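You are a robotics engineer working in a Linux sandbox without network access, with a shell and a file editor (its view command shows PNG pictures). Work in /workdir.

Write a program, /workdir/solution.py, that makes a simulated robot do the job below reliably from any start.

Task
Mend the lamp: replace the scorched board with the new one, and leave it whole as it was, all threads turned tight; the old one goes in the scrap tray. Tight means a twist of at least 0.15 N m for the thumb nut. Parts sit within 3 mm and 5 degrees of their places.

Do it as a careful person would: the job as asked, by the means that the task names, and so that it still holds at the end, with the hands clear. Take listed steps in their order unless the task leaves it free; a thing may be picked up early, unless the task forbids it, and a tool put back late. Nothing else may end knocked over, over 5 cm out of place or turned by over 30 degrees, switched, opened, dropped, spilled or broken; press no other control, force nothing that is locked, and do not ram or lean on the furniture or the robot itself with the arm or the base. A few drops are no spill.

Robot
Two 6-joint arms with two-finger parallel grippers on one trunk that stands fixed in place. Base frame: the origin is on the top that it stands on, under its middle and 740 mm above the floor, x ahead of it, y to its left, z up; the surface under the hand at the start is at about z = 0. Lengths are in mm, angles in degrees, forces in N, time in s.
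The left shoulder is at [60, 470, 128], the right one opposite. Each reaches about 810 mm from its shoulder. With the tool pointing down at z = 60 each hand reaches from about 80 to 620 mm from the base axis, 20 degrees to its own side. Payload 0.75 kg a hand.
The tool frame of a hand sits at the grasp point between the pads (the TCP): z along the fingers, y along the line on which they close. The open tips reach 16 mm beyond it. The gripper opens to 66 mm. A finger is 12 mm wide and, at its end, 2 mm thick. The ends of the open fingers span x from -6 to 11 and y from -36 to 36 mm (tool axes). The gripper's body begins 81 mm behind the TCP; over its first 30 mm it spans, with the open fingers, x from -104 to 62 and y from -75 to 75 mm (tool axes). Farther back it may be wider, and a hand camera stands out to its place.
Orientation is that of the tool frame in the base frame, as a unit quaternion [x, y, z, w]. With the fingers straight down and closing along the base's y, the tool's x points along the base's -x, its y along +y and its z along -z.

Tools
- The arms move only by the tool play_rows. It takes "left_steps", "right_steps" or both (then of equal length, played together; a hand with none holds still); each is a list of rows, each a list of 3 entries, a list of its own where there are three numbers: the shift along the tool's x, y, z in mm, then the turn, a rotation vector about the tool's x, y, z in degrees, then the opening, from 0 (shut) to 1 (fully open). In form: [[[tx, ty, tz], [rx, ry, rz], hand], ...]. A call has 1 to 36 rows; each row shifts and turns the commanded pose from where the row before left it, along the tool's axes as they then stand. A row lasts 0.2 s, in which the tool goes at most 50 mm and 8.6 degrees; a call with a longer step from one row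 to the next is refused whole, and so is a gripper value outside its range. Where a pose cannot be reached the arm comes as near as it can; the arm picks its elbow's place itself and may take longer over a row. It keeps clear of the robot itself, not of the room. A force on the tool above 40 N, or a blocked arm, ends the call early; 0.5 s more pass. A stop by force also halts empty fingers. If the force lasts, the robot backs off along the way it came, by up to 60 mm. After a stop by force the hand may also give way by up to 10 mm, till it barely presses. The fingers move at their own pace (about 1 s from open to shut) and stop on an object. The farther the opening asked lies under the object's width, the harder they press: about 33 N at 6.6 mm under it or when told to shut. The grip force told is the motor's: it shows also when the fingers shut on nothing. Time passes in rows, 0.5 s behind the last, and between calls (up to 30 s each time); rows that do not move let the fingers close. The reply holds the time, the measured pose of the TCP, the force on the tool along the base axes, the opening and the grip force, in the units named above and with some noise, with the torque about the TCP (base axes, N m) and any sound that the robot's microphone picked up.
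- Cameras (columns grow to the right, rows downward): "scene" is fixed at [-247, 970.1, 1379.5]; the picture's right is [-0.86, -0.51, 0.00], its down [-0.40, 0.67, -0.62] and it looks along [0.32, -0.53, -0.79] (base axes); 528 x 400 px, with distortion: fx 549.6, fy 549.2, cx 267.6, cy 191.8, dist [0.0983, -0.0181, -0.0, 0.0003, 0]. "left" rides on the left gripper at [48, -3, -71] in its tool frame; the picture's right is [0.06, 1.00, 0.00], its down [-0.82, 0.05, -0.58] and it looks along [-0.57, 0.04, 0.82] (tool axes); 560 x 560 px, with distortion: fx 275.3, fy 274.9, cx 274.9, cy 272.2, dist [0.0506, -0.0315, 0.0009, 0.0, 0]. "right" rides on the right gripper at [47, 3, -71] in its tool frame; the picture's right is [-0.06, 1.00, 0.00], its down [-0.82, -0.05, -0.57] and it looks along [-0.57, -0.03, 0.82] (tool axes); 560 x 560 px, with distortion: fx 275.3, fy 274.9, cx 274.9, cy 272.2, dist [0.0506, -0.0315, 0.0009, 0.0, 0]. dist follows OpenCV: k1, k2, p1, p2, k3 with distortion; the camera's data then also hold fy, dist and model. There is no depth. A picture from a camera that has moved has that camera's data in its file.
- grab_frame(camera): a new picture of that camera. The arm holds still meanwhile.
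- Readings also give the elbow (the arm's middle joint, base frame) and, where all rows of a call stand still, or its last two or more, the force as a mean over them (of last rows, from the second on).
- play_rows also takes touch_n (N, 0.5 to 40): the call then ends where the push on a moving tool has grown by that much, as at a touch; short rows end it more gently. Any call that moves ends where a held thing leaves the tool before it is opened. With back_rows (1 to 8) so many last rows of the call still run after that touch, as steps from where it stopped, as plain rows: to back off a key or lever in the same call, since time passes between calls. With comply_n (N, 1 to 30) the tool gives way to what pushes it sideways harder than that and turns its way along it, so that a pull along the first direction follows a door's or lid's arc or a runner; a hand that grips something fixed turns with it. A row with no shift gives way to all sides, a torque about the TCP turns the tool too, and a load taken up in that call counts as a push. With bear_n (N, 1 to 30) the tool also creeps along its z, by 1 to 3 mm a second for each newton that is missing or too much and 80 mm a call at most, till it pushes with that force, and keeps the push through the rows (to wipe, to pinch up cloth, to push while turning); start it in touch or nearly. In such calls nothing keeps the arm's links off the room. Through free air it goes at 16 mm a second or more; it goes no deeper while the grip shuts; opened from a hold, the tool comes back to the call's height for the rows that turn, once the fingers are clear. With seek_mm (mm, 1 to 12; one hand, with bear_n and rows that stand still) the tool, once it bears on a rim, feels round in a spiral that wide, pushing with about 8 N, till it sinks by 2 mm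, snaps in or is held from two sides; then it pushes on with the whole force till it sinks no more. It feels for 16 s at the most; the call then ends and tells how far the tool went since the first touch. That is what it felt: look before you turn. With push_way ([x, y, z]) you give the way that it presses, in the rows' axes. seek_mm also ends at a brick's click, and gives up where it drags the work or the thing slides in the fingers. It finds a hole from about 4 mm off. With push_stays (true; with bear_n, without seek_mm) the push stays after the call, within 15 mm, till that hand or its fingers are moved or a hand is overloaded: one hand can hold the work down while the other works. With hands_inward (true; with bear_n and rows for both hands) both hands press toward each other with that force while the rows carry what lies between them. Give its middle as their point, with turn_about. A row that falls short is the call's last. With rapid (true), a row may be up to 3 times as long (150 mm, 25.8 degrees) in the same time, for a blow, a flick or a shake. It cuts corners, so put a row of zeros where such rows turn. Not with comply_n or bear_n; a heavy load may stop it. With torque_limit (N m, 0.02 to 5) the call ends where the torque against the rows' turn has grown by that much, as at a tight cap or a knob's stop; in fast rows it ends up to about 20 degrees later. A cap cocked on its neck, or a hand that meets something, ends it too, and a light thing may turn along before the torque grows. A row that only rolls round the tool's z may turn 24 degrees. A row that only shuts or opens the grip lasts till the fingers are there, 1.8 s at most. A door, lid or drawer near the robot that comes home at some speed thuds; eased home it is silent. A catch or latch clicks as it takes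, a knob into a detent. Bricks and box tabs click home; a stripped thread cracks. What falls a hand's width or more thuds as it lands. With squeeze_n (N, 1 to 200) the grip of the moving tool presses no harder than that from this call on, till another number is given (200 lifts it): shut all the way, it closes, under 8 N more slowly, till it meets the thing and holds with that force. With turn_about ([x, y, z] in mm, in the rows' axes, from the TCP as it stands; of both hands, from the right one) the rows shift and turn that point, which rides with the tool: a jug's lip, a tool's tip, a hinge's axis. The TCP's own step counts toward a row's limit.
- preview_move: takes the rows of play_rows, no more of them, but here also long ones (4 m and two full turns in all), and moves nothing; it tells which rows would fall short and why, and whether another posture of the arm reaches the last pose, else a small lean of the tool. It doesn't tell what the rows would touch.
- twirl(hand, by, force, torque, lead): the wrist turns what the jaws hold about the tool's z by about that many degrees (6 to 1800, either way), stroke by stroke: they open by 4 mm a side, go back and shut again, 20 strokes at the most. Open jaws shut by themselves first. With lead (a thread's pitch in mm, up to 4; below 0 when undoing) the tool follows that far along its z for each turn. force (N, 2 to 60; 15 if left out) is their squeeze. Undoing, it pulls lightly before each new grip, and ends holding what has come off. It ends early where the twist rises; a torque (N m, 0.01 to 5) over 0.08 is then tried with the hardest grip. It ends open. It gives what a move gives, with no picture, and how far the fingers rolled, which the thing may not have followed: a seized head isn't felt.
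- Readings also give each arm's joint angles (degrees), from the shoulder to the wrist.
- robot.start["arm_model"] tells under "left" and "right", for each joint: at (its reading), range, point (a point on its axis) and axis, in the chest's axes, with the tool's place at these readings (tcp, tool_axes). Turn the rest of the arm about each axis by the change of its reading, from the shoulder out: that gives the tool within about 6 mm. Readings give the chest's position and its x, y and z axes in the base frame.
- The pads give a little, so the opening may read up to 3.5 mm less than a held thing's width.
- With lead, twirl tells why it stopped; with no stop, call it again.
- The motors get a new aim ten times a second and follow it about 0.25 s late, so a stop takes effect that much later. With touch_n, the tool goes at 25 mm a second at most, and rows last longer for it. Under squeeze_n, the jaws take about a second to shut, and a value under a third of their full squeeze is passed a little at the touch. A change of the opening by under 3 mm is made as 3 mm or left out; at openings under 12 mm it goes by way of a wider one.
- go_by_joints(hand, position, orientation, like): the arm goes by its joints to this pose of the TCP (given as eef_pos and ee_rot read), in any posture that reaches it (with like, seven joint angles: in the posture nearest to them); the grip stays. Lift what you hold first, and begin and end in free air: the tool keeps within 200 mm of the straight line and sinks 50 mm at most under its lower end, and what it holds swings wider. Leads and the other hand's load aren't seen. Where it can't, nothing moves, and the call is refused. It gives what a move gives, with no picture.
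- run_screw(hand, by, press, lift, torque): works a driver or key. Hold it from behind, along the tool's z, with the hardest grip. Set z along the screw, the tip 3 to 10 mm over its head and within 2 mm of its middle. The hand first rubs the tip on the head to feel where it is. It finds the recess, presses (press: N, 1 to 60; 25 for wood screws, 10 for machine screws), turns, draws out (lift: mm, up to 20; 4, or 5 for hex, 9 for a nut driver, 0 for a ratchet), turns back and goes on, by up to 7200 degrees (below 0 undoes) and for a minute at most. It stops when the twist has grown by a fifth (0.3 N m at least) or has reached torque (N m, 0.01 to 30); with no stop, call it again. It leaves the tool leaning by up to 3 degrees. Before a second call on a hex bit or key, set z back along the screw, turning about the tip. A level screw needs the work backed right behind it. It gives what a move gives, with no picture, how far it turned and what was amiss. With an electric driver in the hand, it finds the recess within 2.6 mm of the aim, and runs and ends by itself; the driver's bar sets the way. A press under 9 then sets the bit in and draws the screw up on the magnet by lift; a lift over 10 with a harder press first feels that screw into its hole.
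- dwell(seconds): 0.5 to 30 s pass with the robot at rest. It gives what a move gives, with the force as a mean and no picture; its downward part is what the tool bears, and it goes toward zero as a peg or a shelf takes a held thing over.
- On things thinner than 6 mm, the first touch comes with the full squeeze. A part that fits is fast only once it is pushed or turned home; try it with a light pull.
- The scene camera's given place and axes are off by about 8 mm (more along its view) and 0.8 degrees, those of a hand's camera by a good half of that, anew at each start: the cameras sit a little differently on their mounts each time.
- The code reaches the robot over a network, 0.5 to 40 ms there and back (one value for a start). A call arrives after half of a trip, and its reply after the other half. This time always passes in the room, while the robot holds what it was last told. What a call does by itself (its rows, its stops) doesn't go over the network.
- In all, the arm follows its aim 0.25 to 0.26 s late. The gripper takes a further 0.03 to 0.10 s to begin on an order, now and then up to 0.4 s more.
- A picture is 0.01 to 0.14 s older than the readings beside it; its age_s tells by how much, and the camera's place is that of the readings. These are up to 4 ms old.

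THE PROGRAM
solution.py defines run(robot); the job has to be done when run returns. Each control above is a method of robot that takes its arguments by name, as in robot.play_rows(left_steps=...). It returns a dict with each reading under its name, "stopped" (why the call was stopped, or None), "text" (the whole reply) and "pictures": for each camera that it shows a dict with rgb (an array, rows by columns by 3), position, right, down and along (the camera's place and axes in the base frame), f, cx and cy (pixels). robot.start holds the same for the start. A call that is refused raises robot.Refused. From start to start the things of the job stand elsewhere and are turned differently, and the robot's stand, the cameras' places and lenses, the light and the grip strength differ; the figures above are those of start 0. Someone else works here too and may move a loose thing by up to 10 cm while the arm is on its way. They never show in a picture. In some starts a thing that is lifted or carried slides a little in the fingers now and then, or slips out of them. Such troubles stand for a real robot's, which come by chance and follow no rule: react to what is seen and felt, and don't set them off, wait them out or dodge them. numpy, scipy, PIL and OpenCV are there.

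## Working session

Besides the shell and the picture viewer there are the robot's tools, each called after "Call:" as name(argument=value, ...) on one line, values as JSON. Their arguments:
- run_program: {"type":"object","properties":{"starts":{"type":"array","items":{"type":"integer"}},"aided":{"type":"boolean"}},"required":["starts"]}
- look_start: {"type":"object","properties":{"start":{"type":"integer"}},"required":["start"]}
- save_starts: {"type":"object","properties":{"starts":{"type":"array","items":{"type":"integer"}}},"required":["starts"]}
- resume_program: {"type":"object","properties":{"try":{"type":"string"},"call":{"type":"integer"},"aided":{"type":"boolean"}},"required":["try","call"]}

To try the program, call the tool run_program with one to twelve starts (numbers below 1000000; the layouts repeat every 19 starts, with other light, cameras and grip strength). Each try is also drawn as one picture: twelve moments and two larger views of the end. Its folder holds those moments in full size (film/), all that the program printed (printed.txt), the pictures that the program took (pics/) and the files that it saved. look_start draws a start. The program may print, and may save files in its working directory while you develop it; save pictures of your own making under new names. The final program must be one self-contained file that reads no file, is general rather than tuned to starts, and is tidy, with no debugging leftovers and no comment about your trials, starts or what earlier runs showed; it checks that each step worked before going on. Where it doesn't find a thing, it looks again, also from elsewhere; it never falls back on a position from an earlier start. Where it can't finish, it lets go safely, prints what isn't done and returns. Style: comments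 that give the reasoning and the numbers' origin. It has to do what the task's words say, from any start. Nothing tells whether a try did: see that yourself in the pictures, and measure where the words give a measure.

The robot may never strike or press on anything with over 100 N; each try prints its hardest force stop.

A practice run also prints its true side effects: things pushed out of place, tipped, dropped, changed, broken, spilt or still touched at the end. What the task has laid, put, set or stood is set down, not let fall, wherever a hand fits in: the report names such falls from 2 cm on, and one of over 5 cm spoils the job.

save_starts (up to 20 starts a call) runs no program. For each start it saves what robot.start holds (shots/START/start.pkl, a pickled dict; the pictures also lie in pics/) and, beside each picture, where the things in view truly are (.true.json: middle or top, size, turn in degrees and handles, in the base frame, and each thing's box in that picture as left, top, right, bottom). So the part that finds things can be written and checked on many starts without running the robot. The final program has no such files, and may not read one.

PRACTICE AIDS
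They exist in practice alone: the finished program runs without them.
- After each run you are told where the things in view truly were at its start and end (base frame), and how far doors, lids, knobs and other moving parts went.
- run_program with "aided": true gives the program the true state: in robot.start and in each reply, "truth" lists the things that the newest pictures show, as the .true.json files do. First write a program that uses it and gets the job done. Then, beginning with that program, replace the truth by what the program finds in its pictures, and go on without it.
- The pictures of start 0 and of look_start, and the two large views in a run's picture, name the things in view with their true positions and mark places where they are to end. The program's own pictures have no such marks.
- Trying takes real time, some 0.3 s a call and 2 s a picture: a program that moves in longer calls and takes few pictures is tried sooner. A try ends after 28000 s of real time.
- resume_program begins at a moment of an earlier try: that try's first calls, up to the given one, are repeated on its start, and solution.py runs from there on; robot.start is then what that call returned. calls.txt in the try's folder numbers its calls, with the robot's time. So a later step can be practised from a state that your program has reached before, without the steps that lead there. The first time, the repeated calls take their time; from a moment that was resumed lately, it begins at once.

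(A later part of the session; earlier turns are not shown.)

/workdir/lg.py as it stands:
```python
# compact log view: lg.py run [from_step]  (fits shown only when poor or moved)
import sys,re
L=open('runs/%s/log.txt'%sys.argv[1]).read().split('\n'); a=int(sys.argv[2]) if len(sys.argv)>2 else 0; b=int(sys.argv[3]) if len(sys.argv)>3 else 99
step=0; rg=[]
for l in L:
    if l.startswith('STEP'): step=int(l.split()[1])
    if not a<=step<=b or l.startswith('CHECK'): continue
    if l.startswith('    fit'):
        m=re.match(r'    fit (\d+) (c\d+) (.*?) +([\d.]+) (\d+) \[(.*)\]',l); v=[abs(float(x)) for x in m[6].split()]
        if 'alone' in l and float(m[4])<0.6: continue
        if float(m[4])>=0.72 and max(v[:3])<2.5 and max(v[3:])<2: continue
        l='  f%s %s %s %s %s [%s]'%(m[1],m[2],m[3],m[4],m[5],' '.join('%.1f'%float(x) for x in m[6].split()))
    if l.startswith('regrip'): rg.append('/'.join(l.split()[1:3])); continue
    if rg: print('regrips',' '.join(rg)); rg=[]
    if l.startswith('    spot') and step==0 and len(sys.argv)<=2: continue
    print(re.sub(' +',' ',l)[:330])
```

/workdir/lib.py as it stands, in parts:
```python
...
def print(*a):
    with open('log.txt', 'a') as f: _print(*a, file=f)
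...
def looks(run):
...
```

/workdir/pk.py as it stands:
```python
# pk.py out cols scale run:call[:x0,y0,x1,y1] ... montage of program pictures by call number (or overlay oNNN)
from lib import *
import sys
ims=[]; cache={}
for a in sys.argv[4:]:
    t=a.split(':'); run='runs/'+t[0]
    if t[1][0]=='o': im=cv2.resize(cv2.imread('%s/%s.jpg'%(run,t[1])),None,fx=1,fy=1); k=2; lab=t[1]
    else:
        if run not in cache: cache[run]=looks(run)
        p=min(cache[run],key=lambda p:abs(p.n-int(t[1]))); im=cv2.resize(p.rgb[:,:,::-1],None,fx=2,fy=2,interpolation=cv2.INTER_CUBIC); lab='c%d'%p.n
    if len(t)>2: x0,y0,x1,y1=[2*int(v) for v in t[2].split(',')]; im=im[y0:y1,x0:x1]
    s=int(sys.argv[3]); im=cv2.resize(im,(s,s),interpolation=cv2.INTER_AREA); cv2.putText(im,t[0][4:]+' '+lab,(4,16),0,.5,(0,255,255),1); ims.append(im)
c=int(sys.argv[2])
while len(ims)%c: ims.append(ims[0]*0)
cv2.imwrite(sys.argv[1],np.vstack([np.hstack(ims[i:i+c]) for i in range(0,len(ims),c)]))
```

```bash
cd /workdir; sed -n 200,400p src/f_job.py
```

```text
        if not any(self.sight(arm, part, hover()) for _ in range(4)):
            raise Mishap("the %s is not where it should be" % part.name)

    def sight_past(self, arm, part, pose, ahead, aside, above):
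        """A load hides what is under it, so the part that it goes to is sighted from beside the hand's pose there."""
        hover = min((pose @ DOWN @ shift(ahead, y, above) @ DOWN for y in (-aside, aside)), key=arm.out)
        hover = inv(part.pose) @ hover
        self.find(arm, part, lambda: part.pose @ hover)

    def calibrate(self, arm, part):
        """Look at a part from five sides, and learn from that where the hand truly is. Returns the pictures."""
        pictures, views = [], []
        for along, height, angle, lean in ((0, 230, 0, 0), (-40, 180, 80, 0), (40, 190, -80, 0),
                                           (40, 170, 35, 8), (-40, 160, -35, -5)):
            pictures.append(self.view(arm, part.pose @ shift(along), height, angle, lean))
            fit = self.spot(pictures[-1], part, part.pose, 130, ASKEW)
            if fit.share > GOOD:
                views.append((pictures[-1], fit))
                part.put(levelled(fit.pose, 0))
        # A view that hides the lettering may take the lamp the wrong way round.
        views = [(picture, fit) for picture, fit in views if fit.pose[:3, 0] @ max(v[1] for v in views).pose[:3, 0] > 0]
        pose = arm.calibrate(views) if len(views) >= 4 else None
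        if pose is None:
            raise Mishap("the views of the %s do not agree" % part.name)
        part.put(pose)
        return pictures

    def get_ready(self, arm, part):
        """Find a part with an arm that is not yet calibrated, and calibrate the arm on it."""
        if arm.mount_firmness is None:
            arm.find_mount()
        pictures = list(self.sweep(arm))
        fit = self.spot_anywhere(pictures, part, ASKEW)
        if fit.share < GOOD:
            raise Mishap("the %s is not to be seen" % part.name)
        part.put(levelled(fit.pose, 0))
        pictures += self.calibrate(arm, part)
        for picture in pictures:
            picture.hand = arm.forward(picture.joints + arm.offsets)
            picture.pose = picture.hand @ arm.mount
        return pictures

    def survey(self):
        for arm in (self.right, self.left):
            arm.anchor()
            arm.withdraw()
        pictures = self.get_ready(self.left, self.case)
        for part in (self.new, self.tray):
            fit = self.spot_anywhere(pictures[:len(SURVEY)], part)
            if fit.share > GOOD:
                part.put(levelled(fit.pose, 0))
        if self.new.local is None:
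            self.search(self.left, self.new)
        self.table = Table(pictures, [self.case, self.new])

    def hand_over(self, arm):
        """Make way for an arm; the right one learns its offsets at the tray, which stands on its side."""
        (self.left if arm is self.right else self.right).withdraw()
        if not arm.calibrated:
            self.get_ready(arm, self.tray)

    # ------------------------------------------------------------ gripping and setting down

    def shut_on(self, arm, name, width):
        """The pads give by up to 3.5 mm; a part held askew is a little wider."""
        arm.grip(0)
        if not width - 4 < arm.width < width + 3:
            arm.grip(width + 16)
            raise Mishap("the fingers missed the " + name)

    def check_load(self, arm, part):
        """See how the part sits in the fingers now, for it may have slid down by some millimetres.

        It cannot be anywhere else, so a third of its edges will do, as with a white part over a white ground."""
        picture = arm.look()
        if arm.width < part.size[1] - 5:
            raise Mishap("the %s has left the fingers" % part.name)
        fit = self.hunt(picture, part, part.pose, IN_FINGERS, (6, 3, 2, 2), [shift(z=-7.5)])
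        if fit.share < 0.33:
            raise Mishap("the %s is not to be seen in the fingers" % part.name)
        part.put(fit.pose, arm)
        return picture

    def has_room(self, arm, part, pose, grip, spare):
        """Whether the open hand can come to grip, with the part at pose, and keep spare mm from all else."""
        hand = pose @ grip
        if part.on is self.case:
            return True
        if hand[2, 2] > -0.6 or not NEAREST + 2 * spare < arm.out(hand @ shift(z=-WRIST)) < FARTHEST + 8 - 2 * spare:
            return False
        points = apply(hand, hand_points(part.width(grip) + 14))
        ground = min(0, apply(pose, part.corners())[:, 2].min())
        others = [(other.pose, other.boxes) for other in self.known() if other is not part] + [(self.case.pose, POSTS)]
        return points[:, 2].min() > ground + min(spare, 1) and not covered(apply(hand, (0, 0, -9999)), points, others, spare).any()

    def grips(self, arm, part, pose, spare=1.5, makeshifts=MAKESHIFTS):
        """The best kind of grip that there is room for, as poses of the hand in the part's frame."""
        for along, less, askew, side in makeshifts if part.edges_askew else makeshifts[:1]:
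            wide, high = part.size[:0:-1] if side % 180 else part.size[1:]
            bite = (11 if side % 180 else high - GRIP_Z + TIP_Z) - less
            if bite - wide / 2 * np.sin(np.radians(abs(askew))) > 4:  # on both sides
                above = shift(along, 0, part.size[2] / 2) @ spin("x", side + askew) @ shift(z=high / 2 - bite + TIP_Z)
                grips = [above @ spin("z", angle) @ DOWN for angle in range(0, 360, min(part.period, 180))]
                grips = [grip for grip in grips if self.has_room(arm, part, pose, grip, spare)]
                if grips:
                    return grips
        return []

    def draw(self, arm, part):
        """Where no grip is to be had, press the shut fingertips on the part's middle and draw it over the table."""
        lean = np.interp(arm.out(part.pose), (NEAREST, NEAR + 20, FAR - 20, FARTHEST), (-18, 0, 0, 25))

        def over(pose, height):
            return arm.facing(pose, part.size[2] + height, lean) @ shift(z=TIP_Z) @ DOWN

        arm.rise()
        arm.grip(OPEN, 0)
        self.find(arm, part, lambda: over(part.pose, 70))
        if self.grips(arm, part, part.pose):
            return
        square = [kind for kind in MAKESHIFTS if not any(kind[1:3])]
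        wishes = ((15, [kind for kind in square if not kind[0]]), (5, square))  # best, ample room at its middle
        place = next((place for wish in wishes for place in self.table.slides(
            part, self.lying(part), lambda pose: self.grips(arm, part, pose, *wish), (0,))), None)
        if place is None or apply(part.pose, part.corners())[:, 2].max() > part.size[2] + 9:
            raise Mishap("the %s cannot be got at" % part.name)
        arm.grip(0)
        arm.move(over(part.pose, 6), 10, 1)
        arm.settle(over(part.pose, 4), 2.0, 1.5, tries=3)
        arm.move(over(part.pose, -4), 2, 1)  # the soft joints make some 5 N of this
        arm.move(over(place, -4), 6, 1)
        print("drawn", gap(over(place, 0), arm.pose) * D, arm.reply[arm.side + "_ft_force"])  #DBG
        part.put(place)
        arm.move(over(place, 70), 10)
        arm.grip(OPEN)
        self.find(arm, part, lambda: over(part.pose, 70))

    def approach(self, arm, part):
        """Bring the open fingers round a part's middle. Returns the hand's pose in the part's frame."""
        for _ in range(7):
            grips = self.grips(arm, part, part.pose)
            if not grips:
                self.draw(arm, part)
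                continue
            grip = grips[arm.handiest([part.pose @ grip for grip in grips])]
            arm.rise()
            arm.grip(part.width(grip) + 14, 0)
            if self.sight(arm, part, part.pose @ grip @ shift(z=-50)) and self.has_room(arm, part, part.pose, grip, 0):
                arm.move(part.pose @ grip, 10, 1)
                if not self.see(arm.look(), part):
                    raise Mishap("the %s is not between the fingers" % part.name)
                return grip
        raise Mishap("the fingers do not get to the " + part.name)

    def lift(self, arm, part):
        """Lift the gripped part. False if it stays fast: the soft arm then makes at most 6.5 of the first 12 mm."""
        start = arm.pose
        if part.on is self.case:
            arm.move(shift(z=12) @ start, 3, 1)
            print("lift", part.name, gap(arm.pose, start) * D, arm.reply[arm.side + "_ft_force"])  #DBG
            if arm.pose[2, 3] - start[2, 3] < 8.5:
                arm.move(start, 3, 1)
                return False
        held = inv(start) @ part.pose
        off_centre = apply(held, (0, 0, part.size[2] / 2))[1]  # the fingers have pushed it to their middle
        part.put(arm.pose @ shift(y=-off_centre) @ held, arm)
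        arm.move(shift(z=40) @ start, 6, 1)
        if tilt_of(start @ DOWN) > 4:
            arm.move(levelled(start, TRAVEL_Z + 40) @ spin("x", 180), 10, 1)
        return True

    def turn_over(self, arm, part):
        """Turn a part end over end. Held lightly by its far end it swings down; held hard it swings on with the hand."""
        self.approach(arm, part)
        place = max((levelled(part.pose, 0) @ spin("z", angle) for angle in (0, 180)), key=lambda pose: arm.out(pose @ shift(1)))
        length = part.size[0]

        def go(end, z, lean):
            arm.move(place @ shift(end * (length / 2 - 14), 0, z) @ spin("y", -lean) @ DOWN, 12, 2)

        arm.travel(place @ shift(length / 2 - 14, 0, GRIP_Z) @ DOWN)
        try:
            arm.grip(0, 8, squeeze_n=3)  # bears the weight, but not its moment
            go(0, length + 20, -25)
        finally:
            arm.grip(0, 3, squeeze_n=200)
        for z, lean in ((length + 20, 45), (length / 2, 45), (GRIP_Z, 0)):  # the table turns it the rest of the way
            go(-1, z, lean)
        self.let_go(arm, part)
        part.put(place)

    def put_right(self, arm, part):
        """Lay a part that is held askew on bare table. The hand leans by 45 degrees at most; from there it rolls flat."""
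        roll = np.degrees(np.arctan2(*inv(part.local)[1:3, 2] * [1, -1]))
        face_down = abs(roll) > 135
        place = self.table.place_for(part, self.lying(), [arm], arm.pose, FAR - 40 - face_down * part.size[0] / 2)
        poses = []
        for angle in (0, 180):
            pose = place @ spin("z", angle) @ spin("x", np.clip(wrap(roll - 180 * face_down), -45, 45) - roll)
            points = np.vstack([part.corners(), apply(inv(part.local), hand_points(OPEN))])
            poses.append(shift(z=1 - apply(pose, points)[:, 2].min()) @ pose)
```

```bash
cd /workdir; cat src/d_arm.py
```

```text
# ---------------------------------------------------------------- the arms

OPEN = 66.0
WRIST = 200.0  # from the wrist's bend to the TCP
TRAVEL_Z = 112.0  # of the TCP: a carried part then passes some 20 mm over the nuts on the lamp
# With the fingers down at TRAVEL_Z the arm is stretched at 577 mm from its shoulder. It sets the tool
# finely up to 550 mm, and from 200 mm on a long part in the hand swings clear of the arm's own foot.
# Nearer than 180 mm it will not hold the open fingers upright.
NEAREST, NEAR, FAR, FARTHEST = 180.0, 200.0, 550.0, 565.0
REAL_JOINTS = [0, 1, 3, 4, 5, 6]  # the third of the seven angles is always 0
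JOINT_SETS = [np.array(chosen) for chosen in itertools.product((False, True), repeat=6)][1:]


class Arm:
    """One arm. Poses given to it are true poses; it keeps track of how they differ from its readings."""

    def __init__(self, robot, side):
        self.robot, self.side = robot, side
        model = robot.start["arm_model"][side]
        chest = np.array([0, 0, robot.start["chest position"][2]])
        self.zero = np.array(model["at"])[REAL_JOINTS]
        self.pivots = np.array(model["point"])[REAL_JOINTS] + chest
        self.axes = unit(np.array(model["axis"])[REAL_JOINTS])
        self.range = np.array(model["range"])[REAL_JOINTS]
        self.tool = frame(Rotation.from_matrix(np.array(model["tool_axes"]).T).as_matrix(), model["tcp"] + chest)
        self.shoulder = self.pivots[1]
        self.offsets = np.zeros(6)  # true joint angles less those read
        self.trim = np.zeros(6)  # what the commands have lately lacked
        self.read(robot.start)
        self.command = self.joints.copy()  # what the motors were last told
        self.aim = self.joints.copy()  # where that was meant to bring the joints
        self.opening = 1.0
        self.mount = inv(self.forward(self.joints)) @ Picture(robot.start["pictures"][side]).pose
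        self.mount_firmness, self.balance = None, np.ones(3)
        self.calibrated = False

    def forward(self, joints, with_slopes=False):
        pose, pivots, axes = np.eye(4), [], []
        for pivot, axis, angle in zip(self.pivots, self.axes, np.radians(joints - self.zero)):
            pivots.append(apply(pose, pivot))
            axes.append(pose[:3, :3] @ axis)
            rotation = turn(axis * angle)
            pose = pose @ frame(rotation, pivot - rotation @ pivot)
        pose = pose @ self.tool
        if not with_slopes:
            return pose
        return pose, np.vstack([np.cross(axes, pose[:3, 3] - pivots).T, np.transpose(axes)]) * np.pi / 180

    def inverse(self, pose, joints):
        """Joint angles for a pose, starting from joints; a degree counts like 3.5 mm, as at the wrist."""
        weights = np.array([1, 1, 1, 200, 200, 200.0])
        for _ in range(60):
            now, slopes = self.forward(joints, True)
            slopes = slopes * weights[:, None]
            step = np.linalg.solve(slopes.T @ slopes + 0.003 * np.eye(6), slopes.T @ (weights * gap(pose, now)))
            joints = joints + step * min(1.0, 15 / max(abs(step).max(), 1e-9))
            if abs(step).max() < 3e-3:
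                break
        return joints

    def read(self, reply):
        """Take in a reply. Joints, place and turn are each rounded; weighed by that, together they tell more."""
        self.reply = reply
        told = frame(Rotation.from_quat(reply[self.side + "_ee_rot"]).as_matrix(), reply[self.side + "_eef_pos"])
        joints = np.array(reply[self.side + "_joint angles"], float)[REAL_JOINTS]
        pose, slopes = self.forward(joints, True)
        weights = 1 / np.r_[[0.1] * 3, [np.radians(0.05)] * 3]
        slopes = slopes * weights[:, None]
        self.joints = joints + np.linalg.solve(slopes.T @ slopes + np.eye(6) / 0.035 ** 2,
                                               slopes.T @ (weights * gap(told, pose)))
        self.width = reply[self.side + "_grip_width"]

    @property
    def pose(self):
        return self.forward(self.joints + self.offsets)

    @property
    def aimed(self):
        return self.forward(self.aim + self.offsets)

    def out(self, pose):
        """How far pose lies from the shoulder, seen from above."""
        return float(np.hypot(*(pose[:2, 3] - self.shoulder[:2])))

    def post(self, out, bearing, z, pitch=0.0):
        """A pose at a bearing from straight ahead toward the robot's middle, the camera looking outward."""
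        inward = -np.sign(self.shoulder[1])
        return flat(*self.shoulder[:2], inward * bearing) @ shift(out, 0, z) @ DOWN @ spin("y", -pitch)

    def facing(self, place, z, lean):
        """A frame at height z over place, its x pointing away from the shoulder, its z leaning toward it."""
        out = place[:2, 3] - self.shoulder[:2]
        return flat(*place[:2, 3], np.degrees(np.arctan2(out[1], out[0])), z) @ spin("y", -lean)

    def solve(self, pose):
        """The readings at which the tool is truly at pose, with the elbow up and the wrist unflipped."""
        out = pose[:2, 3] - self.shoulder[:2]
        waist = np.degrees(np.arctan2(out[1], out[0])) * self.axes[0, 2]
        seed = np.array([waist, 5.0, 90.0, 0.0, 85.0, 0.0])
        seed[5] = np.degrees(rotvec(self.forward(seed)[:3, :3].T @ pose[:3, :3]) @ (self.tool[:3, :3].T @ self.axes[5]))
        joints = self.inverse(pose, seed) - self.offsets
        joints[5] = wrap(joints[5])
        return joints

    def handiest(self, poses):
        """Which of these poses of the tool needs the least roll of the wrist."""
        return int(np.argmin([abs(self.solve(raised(pose, 70))[5]) for pose in poses]))

    def order(self, joints, ways=0.0):
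        """The command that holds the joints at these angles or, with ways of +-1, just moves them there.

        Shoulder and elbow sag, and each joint only follows once the command leads it by its friction.
        Both were measured by stepping the joints up and down at reaches of 280 to 530 mm."""
        out = self.out(self.forward(joints))
        sag = np.array([0, (out - 95) / 335, 0.45, 0, 0, 0])
        friction = np.array([0.13, out / 590, 0.43, 0.1, 0.2, 0.14])
        return joints - sag + self.trim + ways * friction

    def anchor(self):
        """Rows build on the commanded pose, which no reading tells; naming a pose outright makes it known."""
        self.trim, self.aim = np.zeros(6), self.joints.copy()
        command = self.order(self.joints)
        pose = self.forward(command)
        try:
            self.read(self.robot.go_by_joints(hand=self.side, position=pose[:3, 3].tolist(),
                                              orientation=Rotation.from_matrix(pose[:3, :3]).as_quat().tolist(),
                                              like=np.insert(command, 2, 0).tolist()))
            self.command = command
        except self.robot.Refused:
            pass  # the command as reckoned so far has to do

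    def play(self, commands, **options):
        """Send commands for the joints, one to a row. False if a limit among the options ended the call."""
        rows, waiting = [], list(commands)
        while waiting:
            step = untwist(inv(self.forward(self.command)) @ self.forward(waiting[0]))
            slide, swing = step[:3], np.degrees(step[3:])
            only_rolls = np.array_equal(waiting[0][:5], self.command[:5])
            if np.linalg.norm(slide) > 48 or np.linalg.norm(swing) > (23.5 if only_rolls else 8.4):
                waiting.insert(0, (self.command + waiting[0]) / 2)
                continue
            rows.append([slide.tolist(), swing.tolist(), float(self.opening)])
            self.command = waiting.pop(0)
        for first in range(0, len(rows), 36):
            try:
                self.read(self.robot.play_rows(**{self.side + "_steps": rows[first:first + 36]}, **options))
            except self.robot.Refused as refusal:
                raise Mishap(refusal)
            if self.reply["stopped"]:
                self.command, self.aim = self.joints.copy(), self.joints.copy()
                if not options:
                    raise Mishap(self.reply["stopped"])
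                return False
        return True

    def follow(self, path, rest=0, **options):
        """Lead the joints along a list of angles, then rest for some rows."""
        ways = np.clip(np.diff([self.aim] + list(path), axis=0) / 0.02, -1, 1)
        commands = [self.order(joints, way) for joints, way in zip(path, ways)]
        self.aim = path[-1].copy()
        return self.play(commands + commands[-1:] * rest, **options)

    def move(self, pose, stride=30.0, rest=0, **options):
        """Go to pose in a straight line, easing in and out, at up to stride mm (a quarter of that in degrees) a row."""
        start, end = self.aim, self.solve(pose)
        ends = [self.forward(joints) for joints in (start, end)]
        length = max(np.linalg.norm(gap(*ends)[:3]), 4.0 * abs(end - start).max(), 4.0 * np.degrees(np.linalg.norm(gap(*ends)[3:])))
        count = int(np.ceil(length / stride)) + 1
        speed = np.minimum(1.0, np.minimum(np.arange(count) + 1.0, count - np.arange(count)) / 2)
        nearest = min(NEAR, self.out(ends[0]), self.out(ends[1]))
        path = []
        for share in np.cumsum(speed) / speed.sum():
            joints = start + share * (end - start)
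            place = ends[0][:3, 3] + share * (ends[1][:3, 3] - ends[0][:3, 3])
            out = place[:2] - self.shoulder[:2]
            place[:2] += unit(out) * max(0.0, nearest - np.linalg.norm(out))  # round the arm's own foot
            path.append(self.inverse(frame(self.forward(joints)[:3, :3], place), joints))
        return self.follow(path, rest, **options)

    def drag(self, pose):
        """Go to pose against a heavy thing's friction. That bends the arm back by some 40 mm, so it is led on."""
        self.move(pose, 8, 2)
        goal = self.aim
        for _ in range(2):
            print("drag", gap(pose, self.pose) * D, self.reply[self.side + "_ft_force"])  #DBG
            self.follow(np.linspace(self.aim, self.aim + goal - self.joints, 6)[1:], 2)
        print("drag", gap(pose, self.pose) * D, self.reply[self.side + "_ft_force"])  #DBG
        self.aim = self.joints.copy()
        self.follow([self.aim], 1)

    def roll(self, to, rest=0, step=23.0, **options):
        """Turn the last joint alone to a reading."""
        path = np.tile(self.aim, (max(1, int(np.ceil(abs(to - self.aim[5]) / step))), 1))
        path[:, 5] = np.linspace(self.aim[5], to, len(path) + 1)[1:]
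        commands = np.tile(self.order(self.aim), (len(path), 1))
        commands[:, 5] = path[:, 5]
        self.aim = path[-1]
        return self.play(list(commands) + [commands[-1]] * rest, **options)

    def rise(self):
        if self.aimed[2, 3] < TRAVEL_Z - 3:
            self.move(raised(self.aimed, TRAVEL_Z), 12)

    def travel(self, pose):
        """Go straight up, across above everything on the table, and straight down to pose."""
        self.rise()
        self.move(raised(pose, TRAVEL_Z), rest=1)
        self.anchor()
        if pose[2, 3] < TRAVEL_Z:
            self.move(pose, 12, 1)

    def withdraw(self):
        self.rise()
        self.move(self.post(220, 0, 220), rest=1)

    def grip(self, width, rest=1, **options):
        self.opening = float(np.clip(width / OPEN, 0, 1))
        return self.follow([self.aim], rest, **options)

    def settle(self, pose, within=0.5, height=1.5, lever=100.0, tries=10):
        """Bring the tool to pose by the readings: within so many mm across and in height.

        A turn about the vertical counts by how it moves a point at lever. A joint that is moved lands
        with a scatter of 0.08 degrees, so each try moves only those joints that promise the least miss."""
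        weights = np.array([1, 1, within / height, 60, 60, lever])
        for attempt in range(tries + 1):
            now, slopes = self.forward(self.joints + self.offsets, True)
            miss, slopes = weights * gap(pose, now), slopes * weights[:, None]
            if np.linalg.norm(miss) < within or attempt == tries:
                break
            plans = []
            for chosen in JOINT_SETS:
                step = np.zeros(6)
                step[chosen] = np.linalg.lstsq(slopes[:, chosen], miss, rcond=None)[0]
                plans.append((np.sum((miss - slopes @ step) ** 2) + np.sum((0.08 * slopes[:, chosen]) ** 2), step))
            step = min(plans, key=lambda plan: plan[0])[1]
            shares = np.linspace(0, 1, 2 + int(np.linalg.norm(miss / weights) / 3))[1:]
            self.aim = self.joints + step
            commands = [self.order(self.joints + share * step, np.sign(step)) for share in shares]
            self.play(commands + commands[-1:])
            self.trim += 0.5 * np.clip(self.aim - self.joints, -0.4, 0.4)
        self.aim = self.joints.copy()

    def look(self):
        picture = Picture(self.robot.grab_frame(camera=self.side)["pictures"][self.side])
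        picture.joints, picture.width, picture.hand = self.joints.copy(), self.width, self.pose
        picture.pose, picture.balance = picture.hand @ self.mount, self.balance
        picture.hidden = finger_mask(picture, self.mount, self.width)
        return picture

    def find_mount(self):
        """Find where the camera sits on the hand, from the dark fingers at two openings against the table.

        The table in that view also gives the camera's colour cast."""
        for bearing in (25, 0, 50):
            self.move(self.post(240, bearing, 250, -25))
            pictures = []
            for width in (24.0, OPEN):
                self.grip(width, 2)
                pictures.append(self.look())
                pictures[-1].hidden[:] = 0
            sights = [(p, self.mount, lambda eye, w=p.width: finger_edges(w)) for p in pictures]
            fits = [fit_pose(sights, np.eye(4), (15, 15, 15, 0.5, 0.5, 0.5), (24, 16, 10, 6, 3, 2, 2),
                             shift(*(self.mount[:3, 2] * depth))) for depth in (-12, 0, 12)]
            best = max(fits, key=lambda fit: fit.count)
            if best.share > GOOD:
                self.mount, self.mount_firmness = inv(best.pose) @ self.mount, best.firmness
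                self.balance = balance_of(pictures[1])
                return
        raise Mishap("the %s camera does not show the fingers" % self.side)

    def calibrate(self, views):
        """Find the joints' offsets and refine the camera's mount, from pictures of one thing that lies level.

        views: (picture, the thing's fit in it). Returns the thing's pose, or None if the views disagree."""
        fingers = np.linalg.cholesky(self.mount_firmness + np.diag((np.r_[0.1, 0.1, 0.1, 2, 2, 2] / TO_RADIANS) ** 2)).T
        seen = [(picture.joints, inv(picture.pose) @ fit.pose, np.linalg.cholesky(fit.firmness + 1e-6 * np.eye(6)).T)
                for picture, fit in views]
        guess = levelled(views[-1][1].pose, 0)

        def misses(x):
            # The offsets expected, in degrees: the readings are off mostly in the three light wrist joints.
            rows = [x[:6] / [1.0, 0.5, 0.7, 3, 2, 3], fingers @ (x[6:12] * TO_RADIANS)]
            for joints, in_camera, firm in seen:
                camera = self.forward(joints + x[:6]) @ twist(x[6:12] * TO_RADIANS) @ self.mount
                rows.append(0.7 * firm @ untwist(inv(camera @ in_camera) @ guess @ flat(*x[12:])))
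            return np.concatenate(rows)

        result = least_squares(misses, np.r_[self.offsets, np.zeros(9)], loss="soft_l1", f_scale=2.0)
        print("cal", self.side, len(views), result.x.round(2), round(result.cost, 1))  #DBG
        if result.cost > 15 * len(views):
            return None
        self.offsets, self.mount = result.x[:6], twist(result.x[6:12] * TO_RADIANS) @ self.mount
        self.calibrated = True
        return guess @ flat(*result.x[12:])
```

```bash
cd /workdir; python3 lg.py 049_start235 245 300 | cut -c1-220; ls runs/049_start235/pics | head -200 | tr '\n' ' ' | cut -c1-1500
```

```text
000_left.json 000_left.png 000_right.json 000_right.png 000_scene.json 000_scene.png 008_left.json 008_left.png 010_left.json 010_left.png 013_left.json 013_left.png 015_left.json 015_left.png 017_left.json 017_left.png 020_left.json 020_left.png 022_left.json 022_left.png 024_left.json 024_left.png 027_left.json 027_left.png 030_left.json 030_left.png 032_left.json 032_left.png 035_left.json 035_left.png 038_left.json 038_left.png 040_left.json 040_left.png 045_right.json 045_right.png 047_right.json 047_right.png 050_right.json 050_right.png 052_right.json 052_right.png 054_right.json 054_right.png 057_right.json 057_right.png 059_right.json 059_right.png 061_right.json 061_right.png 064_right.json 064_right.png 066_right.json 066_right.png 069_right.json 069_right.png 072_right.json 072_right.png 074_right.json 074_right.png 077_right.json 077_right.png 083_right.json 083_right.png 097_right.json 097_right.png 1000_left.json 1000_left.png 1002_left.json 1002_left.png 1004_left.json 1004_left.png 1009_left.json 1009_left.png 1012_left.json 1012_left.png 1014_left.json 1014_left.png 1016_left.json 1016_left.png 1021_left.json 1021_left.png 1024_left.json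 1024_left.png 1026_left.json 1026_left.png 1028_left.json 1028_left.png 1033_left.json 1033_left.png 1036_left.json 1036_left.png 1038_left.json 1038_left.png 1040_left.json 1040_left.png 1046_left.json 1046_left.png 1049_left.json 1049_left.png 1051_left.json 1051_left.png 1053_left.json 1053_left.png 1062_left.json 1062_le
```

```bash
cd /workdir; cat lg.py | head -30; grep -n "STEP 3" -A 40 runs/049_start235/log.txt | head -90 | cut -c1-200; sed -n 245,272p runs/049_start235/calls.txt | cut -c1-150
```

```text
# compact log view: lg.py run [from_step]  (fits shown only when poor or moved)
import sys,re
L=open('runs/%s/log.txt'%sys.argv[1]).read().split('\n'); a=int(sys.argv[2]) if len(sys.argv)>2 else 0; b=int(sys.argv[3]) if len(sys.argv)>3 else 99
step=0; rg=[]
for l in L:
    if l.startswith('STEP'): step=int(l.split()[1])
    if not a<=step<=b or l.startswith('CHECK'): continue
    if l.startswith('    fit'):
        m=re.match(r'    fit (\d+) (c\d+) (.*?) +([\d.]+) (\d+) \[(.*)\]',l); v=[abs(float(x)) for x in m[6].split()]
        if 'alone' in l and float(m[4])<0.6: continue
        if float(m[4])>=0.72 and max(v[:3])<2.5 and max(v[3:])<2: continue
        l='  f%s %s %s %s %s [%s]'%(m[1],m[2],m[3],m[4],m[5],' '.join('%.1f'%float(x) for x in m[6].split()))
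    if l.startswith('regrip'): rg.append('/'.join(l.split()[1:3])); continue
    if rg: print('regrips',' '.join(rg)); rg=[]
    if l.startswith('    spot') and step==0 and len(sys.argv)<=2: continue
    print(re.sub(' +',' ',l)[:330])
104:STEP 3 take off the lens call 245 t 373
105-CHECKPOINT 3 call 245 t 372.8
106-    fit 222 c250 lens 0.99 192 [ 0.03 -2.22  0.16 -0.    0.14  0.36] 0.02s
107-    fit 223 c252 lens 0.96 174 [ 0.47  0.02 -0.05  0.01  0.21 -0.04] 0.02s
108-lift lens [-0.22 -0.29 10.62  0.06  0.01  0.05] [2.8, -3.2, -8.2]
109-    fit 224 c259 lens 0.98 165 [-0.08  0.08  1.36  0.04  0.41  0.06] 0.02s
110-    fit 225 c264 lens 0.98 166 [ 0.01  0.02  0.09  0.28 -0.03 -0.02] 0.02s
111-    fit 226 c266 lens 0.98 165 [-0.11  0.02  0.5   0.34  1.05 -0.01] 0.02s
112-lower lens 6 [18.28 17.94] [ -3.47   0.63 -12.11   0.18   0.     0.28]
113-Could not take off the lens: something lies under the lens.
114:STEP 3 take off the lens call 271 t 409
115-    fit 227 c272 lens 0.98 166 [ 0.02  0.01 -0.06  0.06 -0.03  0.02] 0.02s
116-    fit 228 c276 lens 0.98 165 [-0.03 -0.    0.05  0.04  0.02 -0.01] 0.02s
117-    fit 229 c278 lens 0.98 166 [-0.07  0.01  0.39  0.47  0.67  0.04] 0.02s
118-lower lens 6 [18.7  18.34] [ -2.88   1.02 -12.52   0.17  -0.01  -0.13]
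119-Could not take off the lens: something lies under the lens.
120:STEP 3 take off the lens call 283 t 422
121-    fit 230 c284 lens 0.98 164 [ 0.04 -0.01 -0.04 -0.14 -0.06 -0.01] 0.02s
122-    fit 231 c288 lens 0.98 164 [-0.01 -0.06  0.01 -0.08  0.08 -0.1 ] 0.02s
123-  [call 289 play_rows t=431] {} stops so far: 1, the hardest at 40 N / stopped in row 8 (left hand): the force on the tool passed its limit at 40 N (the readings are from after the stop); the comm
124-Could not take off the lens: stopped in row 8 (left hand): the force on the tool passed its limit at 40 N (the readings are from after the stop); the commanded pose is now the measured one.
125-  [call 295 play_rows t=441] {} stops so far: 2, the hardest at 43 N / stopped in row 19 (left hand): the force on the tool passed its limit at 43 N (the readings are from after the stop); the com
126:STEP 3 take off the lens call 297 t 443
127-    fit 232 c298 lens 0.97 159 [-0.73  0.06  4.64 -0.79  1.51 -0.17] 0.02s
128-    fit 233 c303 lens 0.97 159 [-0.01  0.   -0.02 -0.06 -0.01  0.01] 0.02s
129-  [call 304 play_rows t=452] {} stops so far: 3, the hardest at 43 N / stopped in row 8 (left hand): the force on the tool passed its limit at 40 N (the readings are from after the stop); the comm
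130-Could not take off the lens: stopped in row 8 (left hand): the force on the tool passed its limit at 40 N (the readings are from after the stop); the commanded pose is now the measured one.
131:STEP 3 take off the lens call 309 t 458
132-    fit 234 c310 lens 0.97 153 [-0.28 -0.01  1.23 -0.31  1.49 -0.07] 0.02s
133-    fit 235 c314 lens 0.97 156 [-0.01  0.01  0.02  0.    0.03  0.02] 0.02s
134-  [call 315 play_rows t=464] {} stops so far: 4, the hardest at 43 N / stopped in row 8 (left hand): the force on the tool passed its limit at 40 N (the readings are from after the stop); the comm
135-Could not take off the lens: stopped in row 8 (left hand): the force on the tool passed its limit at 40 N (the readings are from after the stop); the commanded pose is now the measured one.
136:STEP 3 take off the lens call 320 t 470
137-    fit 236 c321 lens 0.97 156 [-0.2  -0.03  1.27 -0.48  1.33 -0.11] 0.02s
138-    fit 237 c325 lens 0.97 156 [-0.03 -0.    0.04 -0.16  0.01  0.03] 0.02s
139-  [call 326 play_rows t=477] {} stops so far: 5, the hardest at 43 N / stopped in row 9 (left hand): the force on the tool passed its limit at 40 N (the readings are from after the stop); the comm
140-Could not take off the lens: stopped in row 9 (left hand): the force on the tool passed its limit at 40 N (the readings are from after the stop); the commanded pose is now the measured one.
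141:STEP 3 take off the lens call 338 t 495
142-    fit 250 c343 lens 0.35 81 [ 6.27 -2.52  0.5   0.    0.   -0.19] 0.31s
143-    spot 268 c346 lens 0.37 106 [302.64 351.57  -0.65] -54.3 0.0 0.64s
144-    spot 278 c348 lens 0.31 131 [308.13 349.84   0.91] -53.4 0.0 0.39s
145-    spot 296 c350 lens 0.36 100 [299.2  348.67  -0.92] -53.0 0.0 0.62s
146-    fallen c350 lens 0.96 757 [302.73 347.68  24.72] -53.4 0.3 18.99s
147-   truth lamp lens [304.0, 345.0, 26.0] -54.0 0 
148-    fit 587 c355 lens 0.99 197 [ 0.12  0.15  0.99  0.02  0.04 -0.02] 0.02s
149-    fit 588 c357 lens 0.98 181 [ 0.07 -0.21 -0.    0.01 -0.02 -0.09] 0.02s
150-    fit 589 c364 lens 0.98 167 [-0.17  0.07 -0.05  0.04  0.01 -0.06] 0.02s
151-    fit 590 c369 lens 0.98 168 [-0.03  0.01  0.04  0.15  0.03  0.  ] 0.02s
152-    fit 591 c371 lens 0.98 164 [-0.31 -0.04  1.11 -0.48  1.23 -0.15] 0.02s
153-lower lens 6 [17.71 17.72] [ -2.63   0.88 -11.72  -0.15   0.2    0.26]
154-Could not take off the lens: something lies under the lens.
155-  [call 372 go_by_joints t=556] {'hand': 'left', 'position': [306.9681230859921, 343.0005977661772, 38.675610512362994], 'orientation': [0.43754431367388097, 0.8986361192850918, -0.009493732084995
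156:STEP 3 take off the lens call 376 t 560
157-    fit 592 c377 lens 0.98 163 [ 0.02  0.   -0.04 -0.22  0.01 -0.02] 0.02s
158-    fit 593 c381 lens 0.98 165 [-0.04  0.07  0.1   0.19  0.04  0.11] 0.02s
159-    fit 594 c383 lens 0.98 166 [-0.01 -0.01  0.03 -0.01  0.01 -0.02] 0.02s
160-lower lens 6 [5.96 6.07] [ 0.1  -0.11 -0.02 -0.18 -0.03 -0.23]
161-    fit 595 c385 lens 0.98 166 [-0.01  0.   -0.   -0.02  0.1  -0.01] 0.02s
162-lower lens -1.5 [ 0.05 -0.03] [ 0.16  0.04 -0.01 -0.07 -0.06 -0.11]
163-    fit 596 c388 lens 0.99 194 [-0.33  0.33 -0.07 -0.02  0.08  0.08] 0.02s
164-STEP 4 take off the reflector call 388 t 573
165-CHECKPOINT 4 call 388 t 573.2
166-    fit 603 c394 reflector 0.0 21 [-0.03  2.91 -0.04 -0.    0.    0.53] 0.06s
167-    spot 612 c397 lamp case 0.37 193 [338.13  49.78  -0.06] -141.8 0.0 0.39s
168-    spot 621 c399 lamp case 0.57 304 [337.7   49.69  -0.09] -141.8 0.0 0.42s
169-    spot 630 c401 lamp case 0.62 359 [339.05  49.99   0.62] -141.7 0.1 0.43s
170-    fit 637 c406 reflector 0.0 10 [-0.01 -1.68  0.05  0.    0.   -0.07] 0.06s
171-    spot 646 c409 lamp case 0.37 195 [337.9   50.12  -0.24] -141.7 0.0 0.40s
172-    spot 655 c411 lamp case 0.57 306 [337.64  49.62  -0.11] -141.8 0.0 0.40s
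173-    spot 664 c413 lamp case 0.62 364 [338.67  50.01   0.57] -141.7 0.1 0.40s
174-    fit 671 c418 reflector 0.0 8 [-0.   -1.33  0.04  0.   -0.   -0.09] 0.06s
175-    spot 680 c421 lamp case 0.37 203 [337.96  50.22   0.14] -141.7 0.0 0.39s
176-    spot 689 c423 lamp case 0.57 306 [337.6   49.7   -0.28] -141.8 0.1 0.41s
177-    spot 698 c425 lamp case 0.64 362 [338.54  50.23   0.43] -141.7 0.1 0.43s
178-    fit 705 c430 reflector 0.0 9 [-0.   -1.13  0.04  0.   -0.   -0.09] 0.06s
179-    spot 714 c433 lamp case 0.36 188 [338.04  50.22  -0.16] -141.7 0.0 0.40s
180-    spot 723 c435 lamp case 0.57 307 [337.72  49.62   0.02] -141.8 0.0 0.43s
181-    spot 732 c437 lamp case 0.62 357 [339.11  50.22   0.49] -141.7 0.1 0.41s
182-    fit 739 c442 reflector 0.0 10 [-0.   -1.39  0.05  0.    0.   -0.07] 0.06s
183-    spot 748 c445 lamp case 0.36 195 [337.92  50.07  -0.35] -141.7 0.0 0.41s
184-    spot 757 c447 lamp case 0.57 311 [337.65  49.64  -0.02] -141.8 0.1 0.43s
185-    spot 766 c449 lamp case 0.63 362 [338.47  50.26   0.56] -141.8 0.1 0.44s
186-    fit 773 c454 reflector 0.0 8 [-0.   -0.79  0.02  0.   -0.   -0.06] 0.06s
187-    spot 782 c457 lamp case 0.38 203 [338.47  49.93  -0.09] -141.8 0.0 0.40s
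188-    spot 791 c459 lamp case 0.57 306 [337.56  49.79  -0.16] -141.8 0.0 0.43s
189-    spot 800 c461 lamp case 0.61 358 [338.68  50.34   0.28] -141.8 0.1 0.43s
190-    fit 807 c466 reflector 0.0 10 [-0.1  -1.22  0.04  0.    0.   -0.06] 0.06s
191-    spot 816 c469 lamp case 0.38 197 [338.27  49.59  -0.22] -141.9 0.0 0.40s
192-    spot 825 c471 lamp case 0.58 309 [337.84  49.53   0.  ] -141.8 0.1 0.43s
193-    spot 834 c473 lamp case 0.61 355 [338.64  50.07   0.45] -141.8 0.1 0.43s
245 372.8 s grab_frame
246 374.5 s play_rows
247 375.8 s play_rows
248 380.5 s play_rows
249 381.2 s go_by_joints
250 381.3 s grab_frame
251 383.4 s play_rows
252 383.4 s grab_frame
253 384.4 s play_rows
254 385.5 s play_rows
255 386.5 s play_rows
256 387.9 s play_rows
257 389.6 s play_rows
258 391.5 s play_rows
259 391.6 s grab_frame
260 392.5 s play_rows
261 398.3 s play_rows
262 399.0 s go_by_joints
263 401.1 s play_rows
264 401.2 s grab_frame
265 403.5 s play_rows
266 403.6 s grab_frame
267 404.3 s go_by_joints
268 405.3 s play_rows
269 407.4 s play_rows
270 408.1 s go_by_joints
271 409.0 s play_rows
272 409.1 s grab_frame
```

```bash
cd /workdir; python3 -c "
from lib import *
for p in looks('runs/049_start235'):
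    if 240<p.n<300: print(p.n, p.hand[:3,3].round(1), p.width)
"
```

```text
242 [330.  450.2  18.3] 20.4
245 [330.7 450.   61.8] 38.2
250 [337.6  46.9 119. ] 65.9
252 [337.1  50.6  68.8] 65.9
259 [336.4  50.6 105.8] 51.4
264 [480.5 469.8  44.6] 51.4
266 [483.4 469.5  33.6] 51.4
272 [483.2 469.8 109.8] 51.4
276 [539.7 369.6  44. ] 51.4
278 [542.7 369.1  33.6] 51.4
284 [542.4 369.4 109. ] 51.4
288 [279.1 360.5  43.3] 51.4
298 [284.7 357.3  28.6] 51.4
```

```bash
cd /workdir; python3 pk.py v/a.png 3 520 049_start235:250 049_start235:252 049_start235:259 049_start235:264 049_start235:272 049_start235:298
```

```text
(no output)
```

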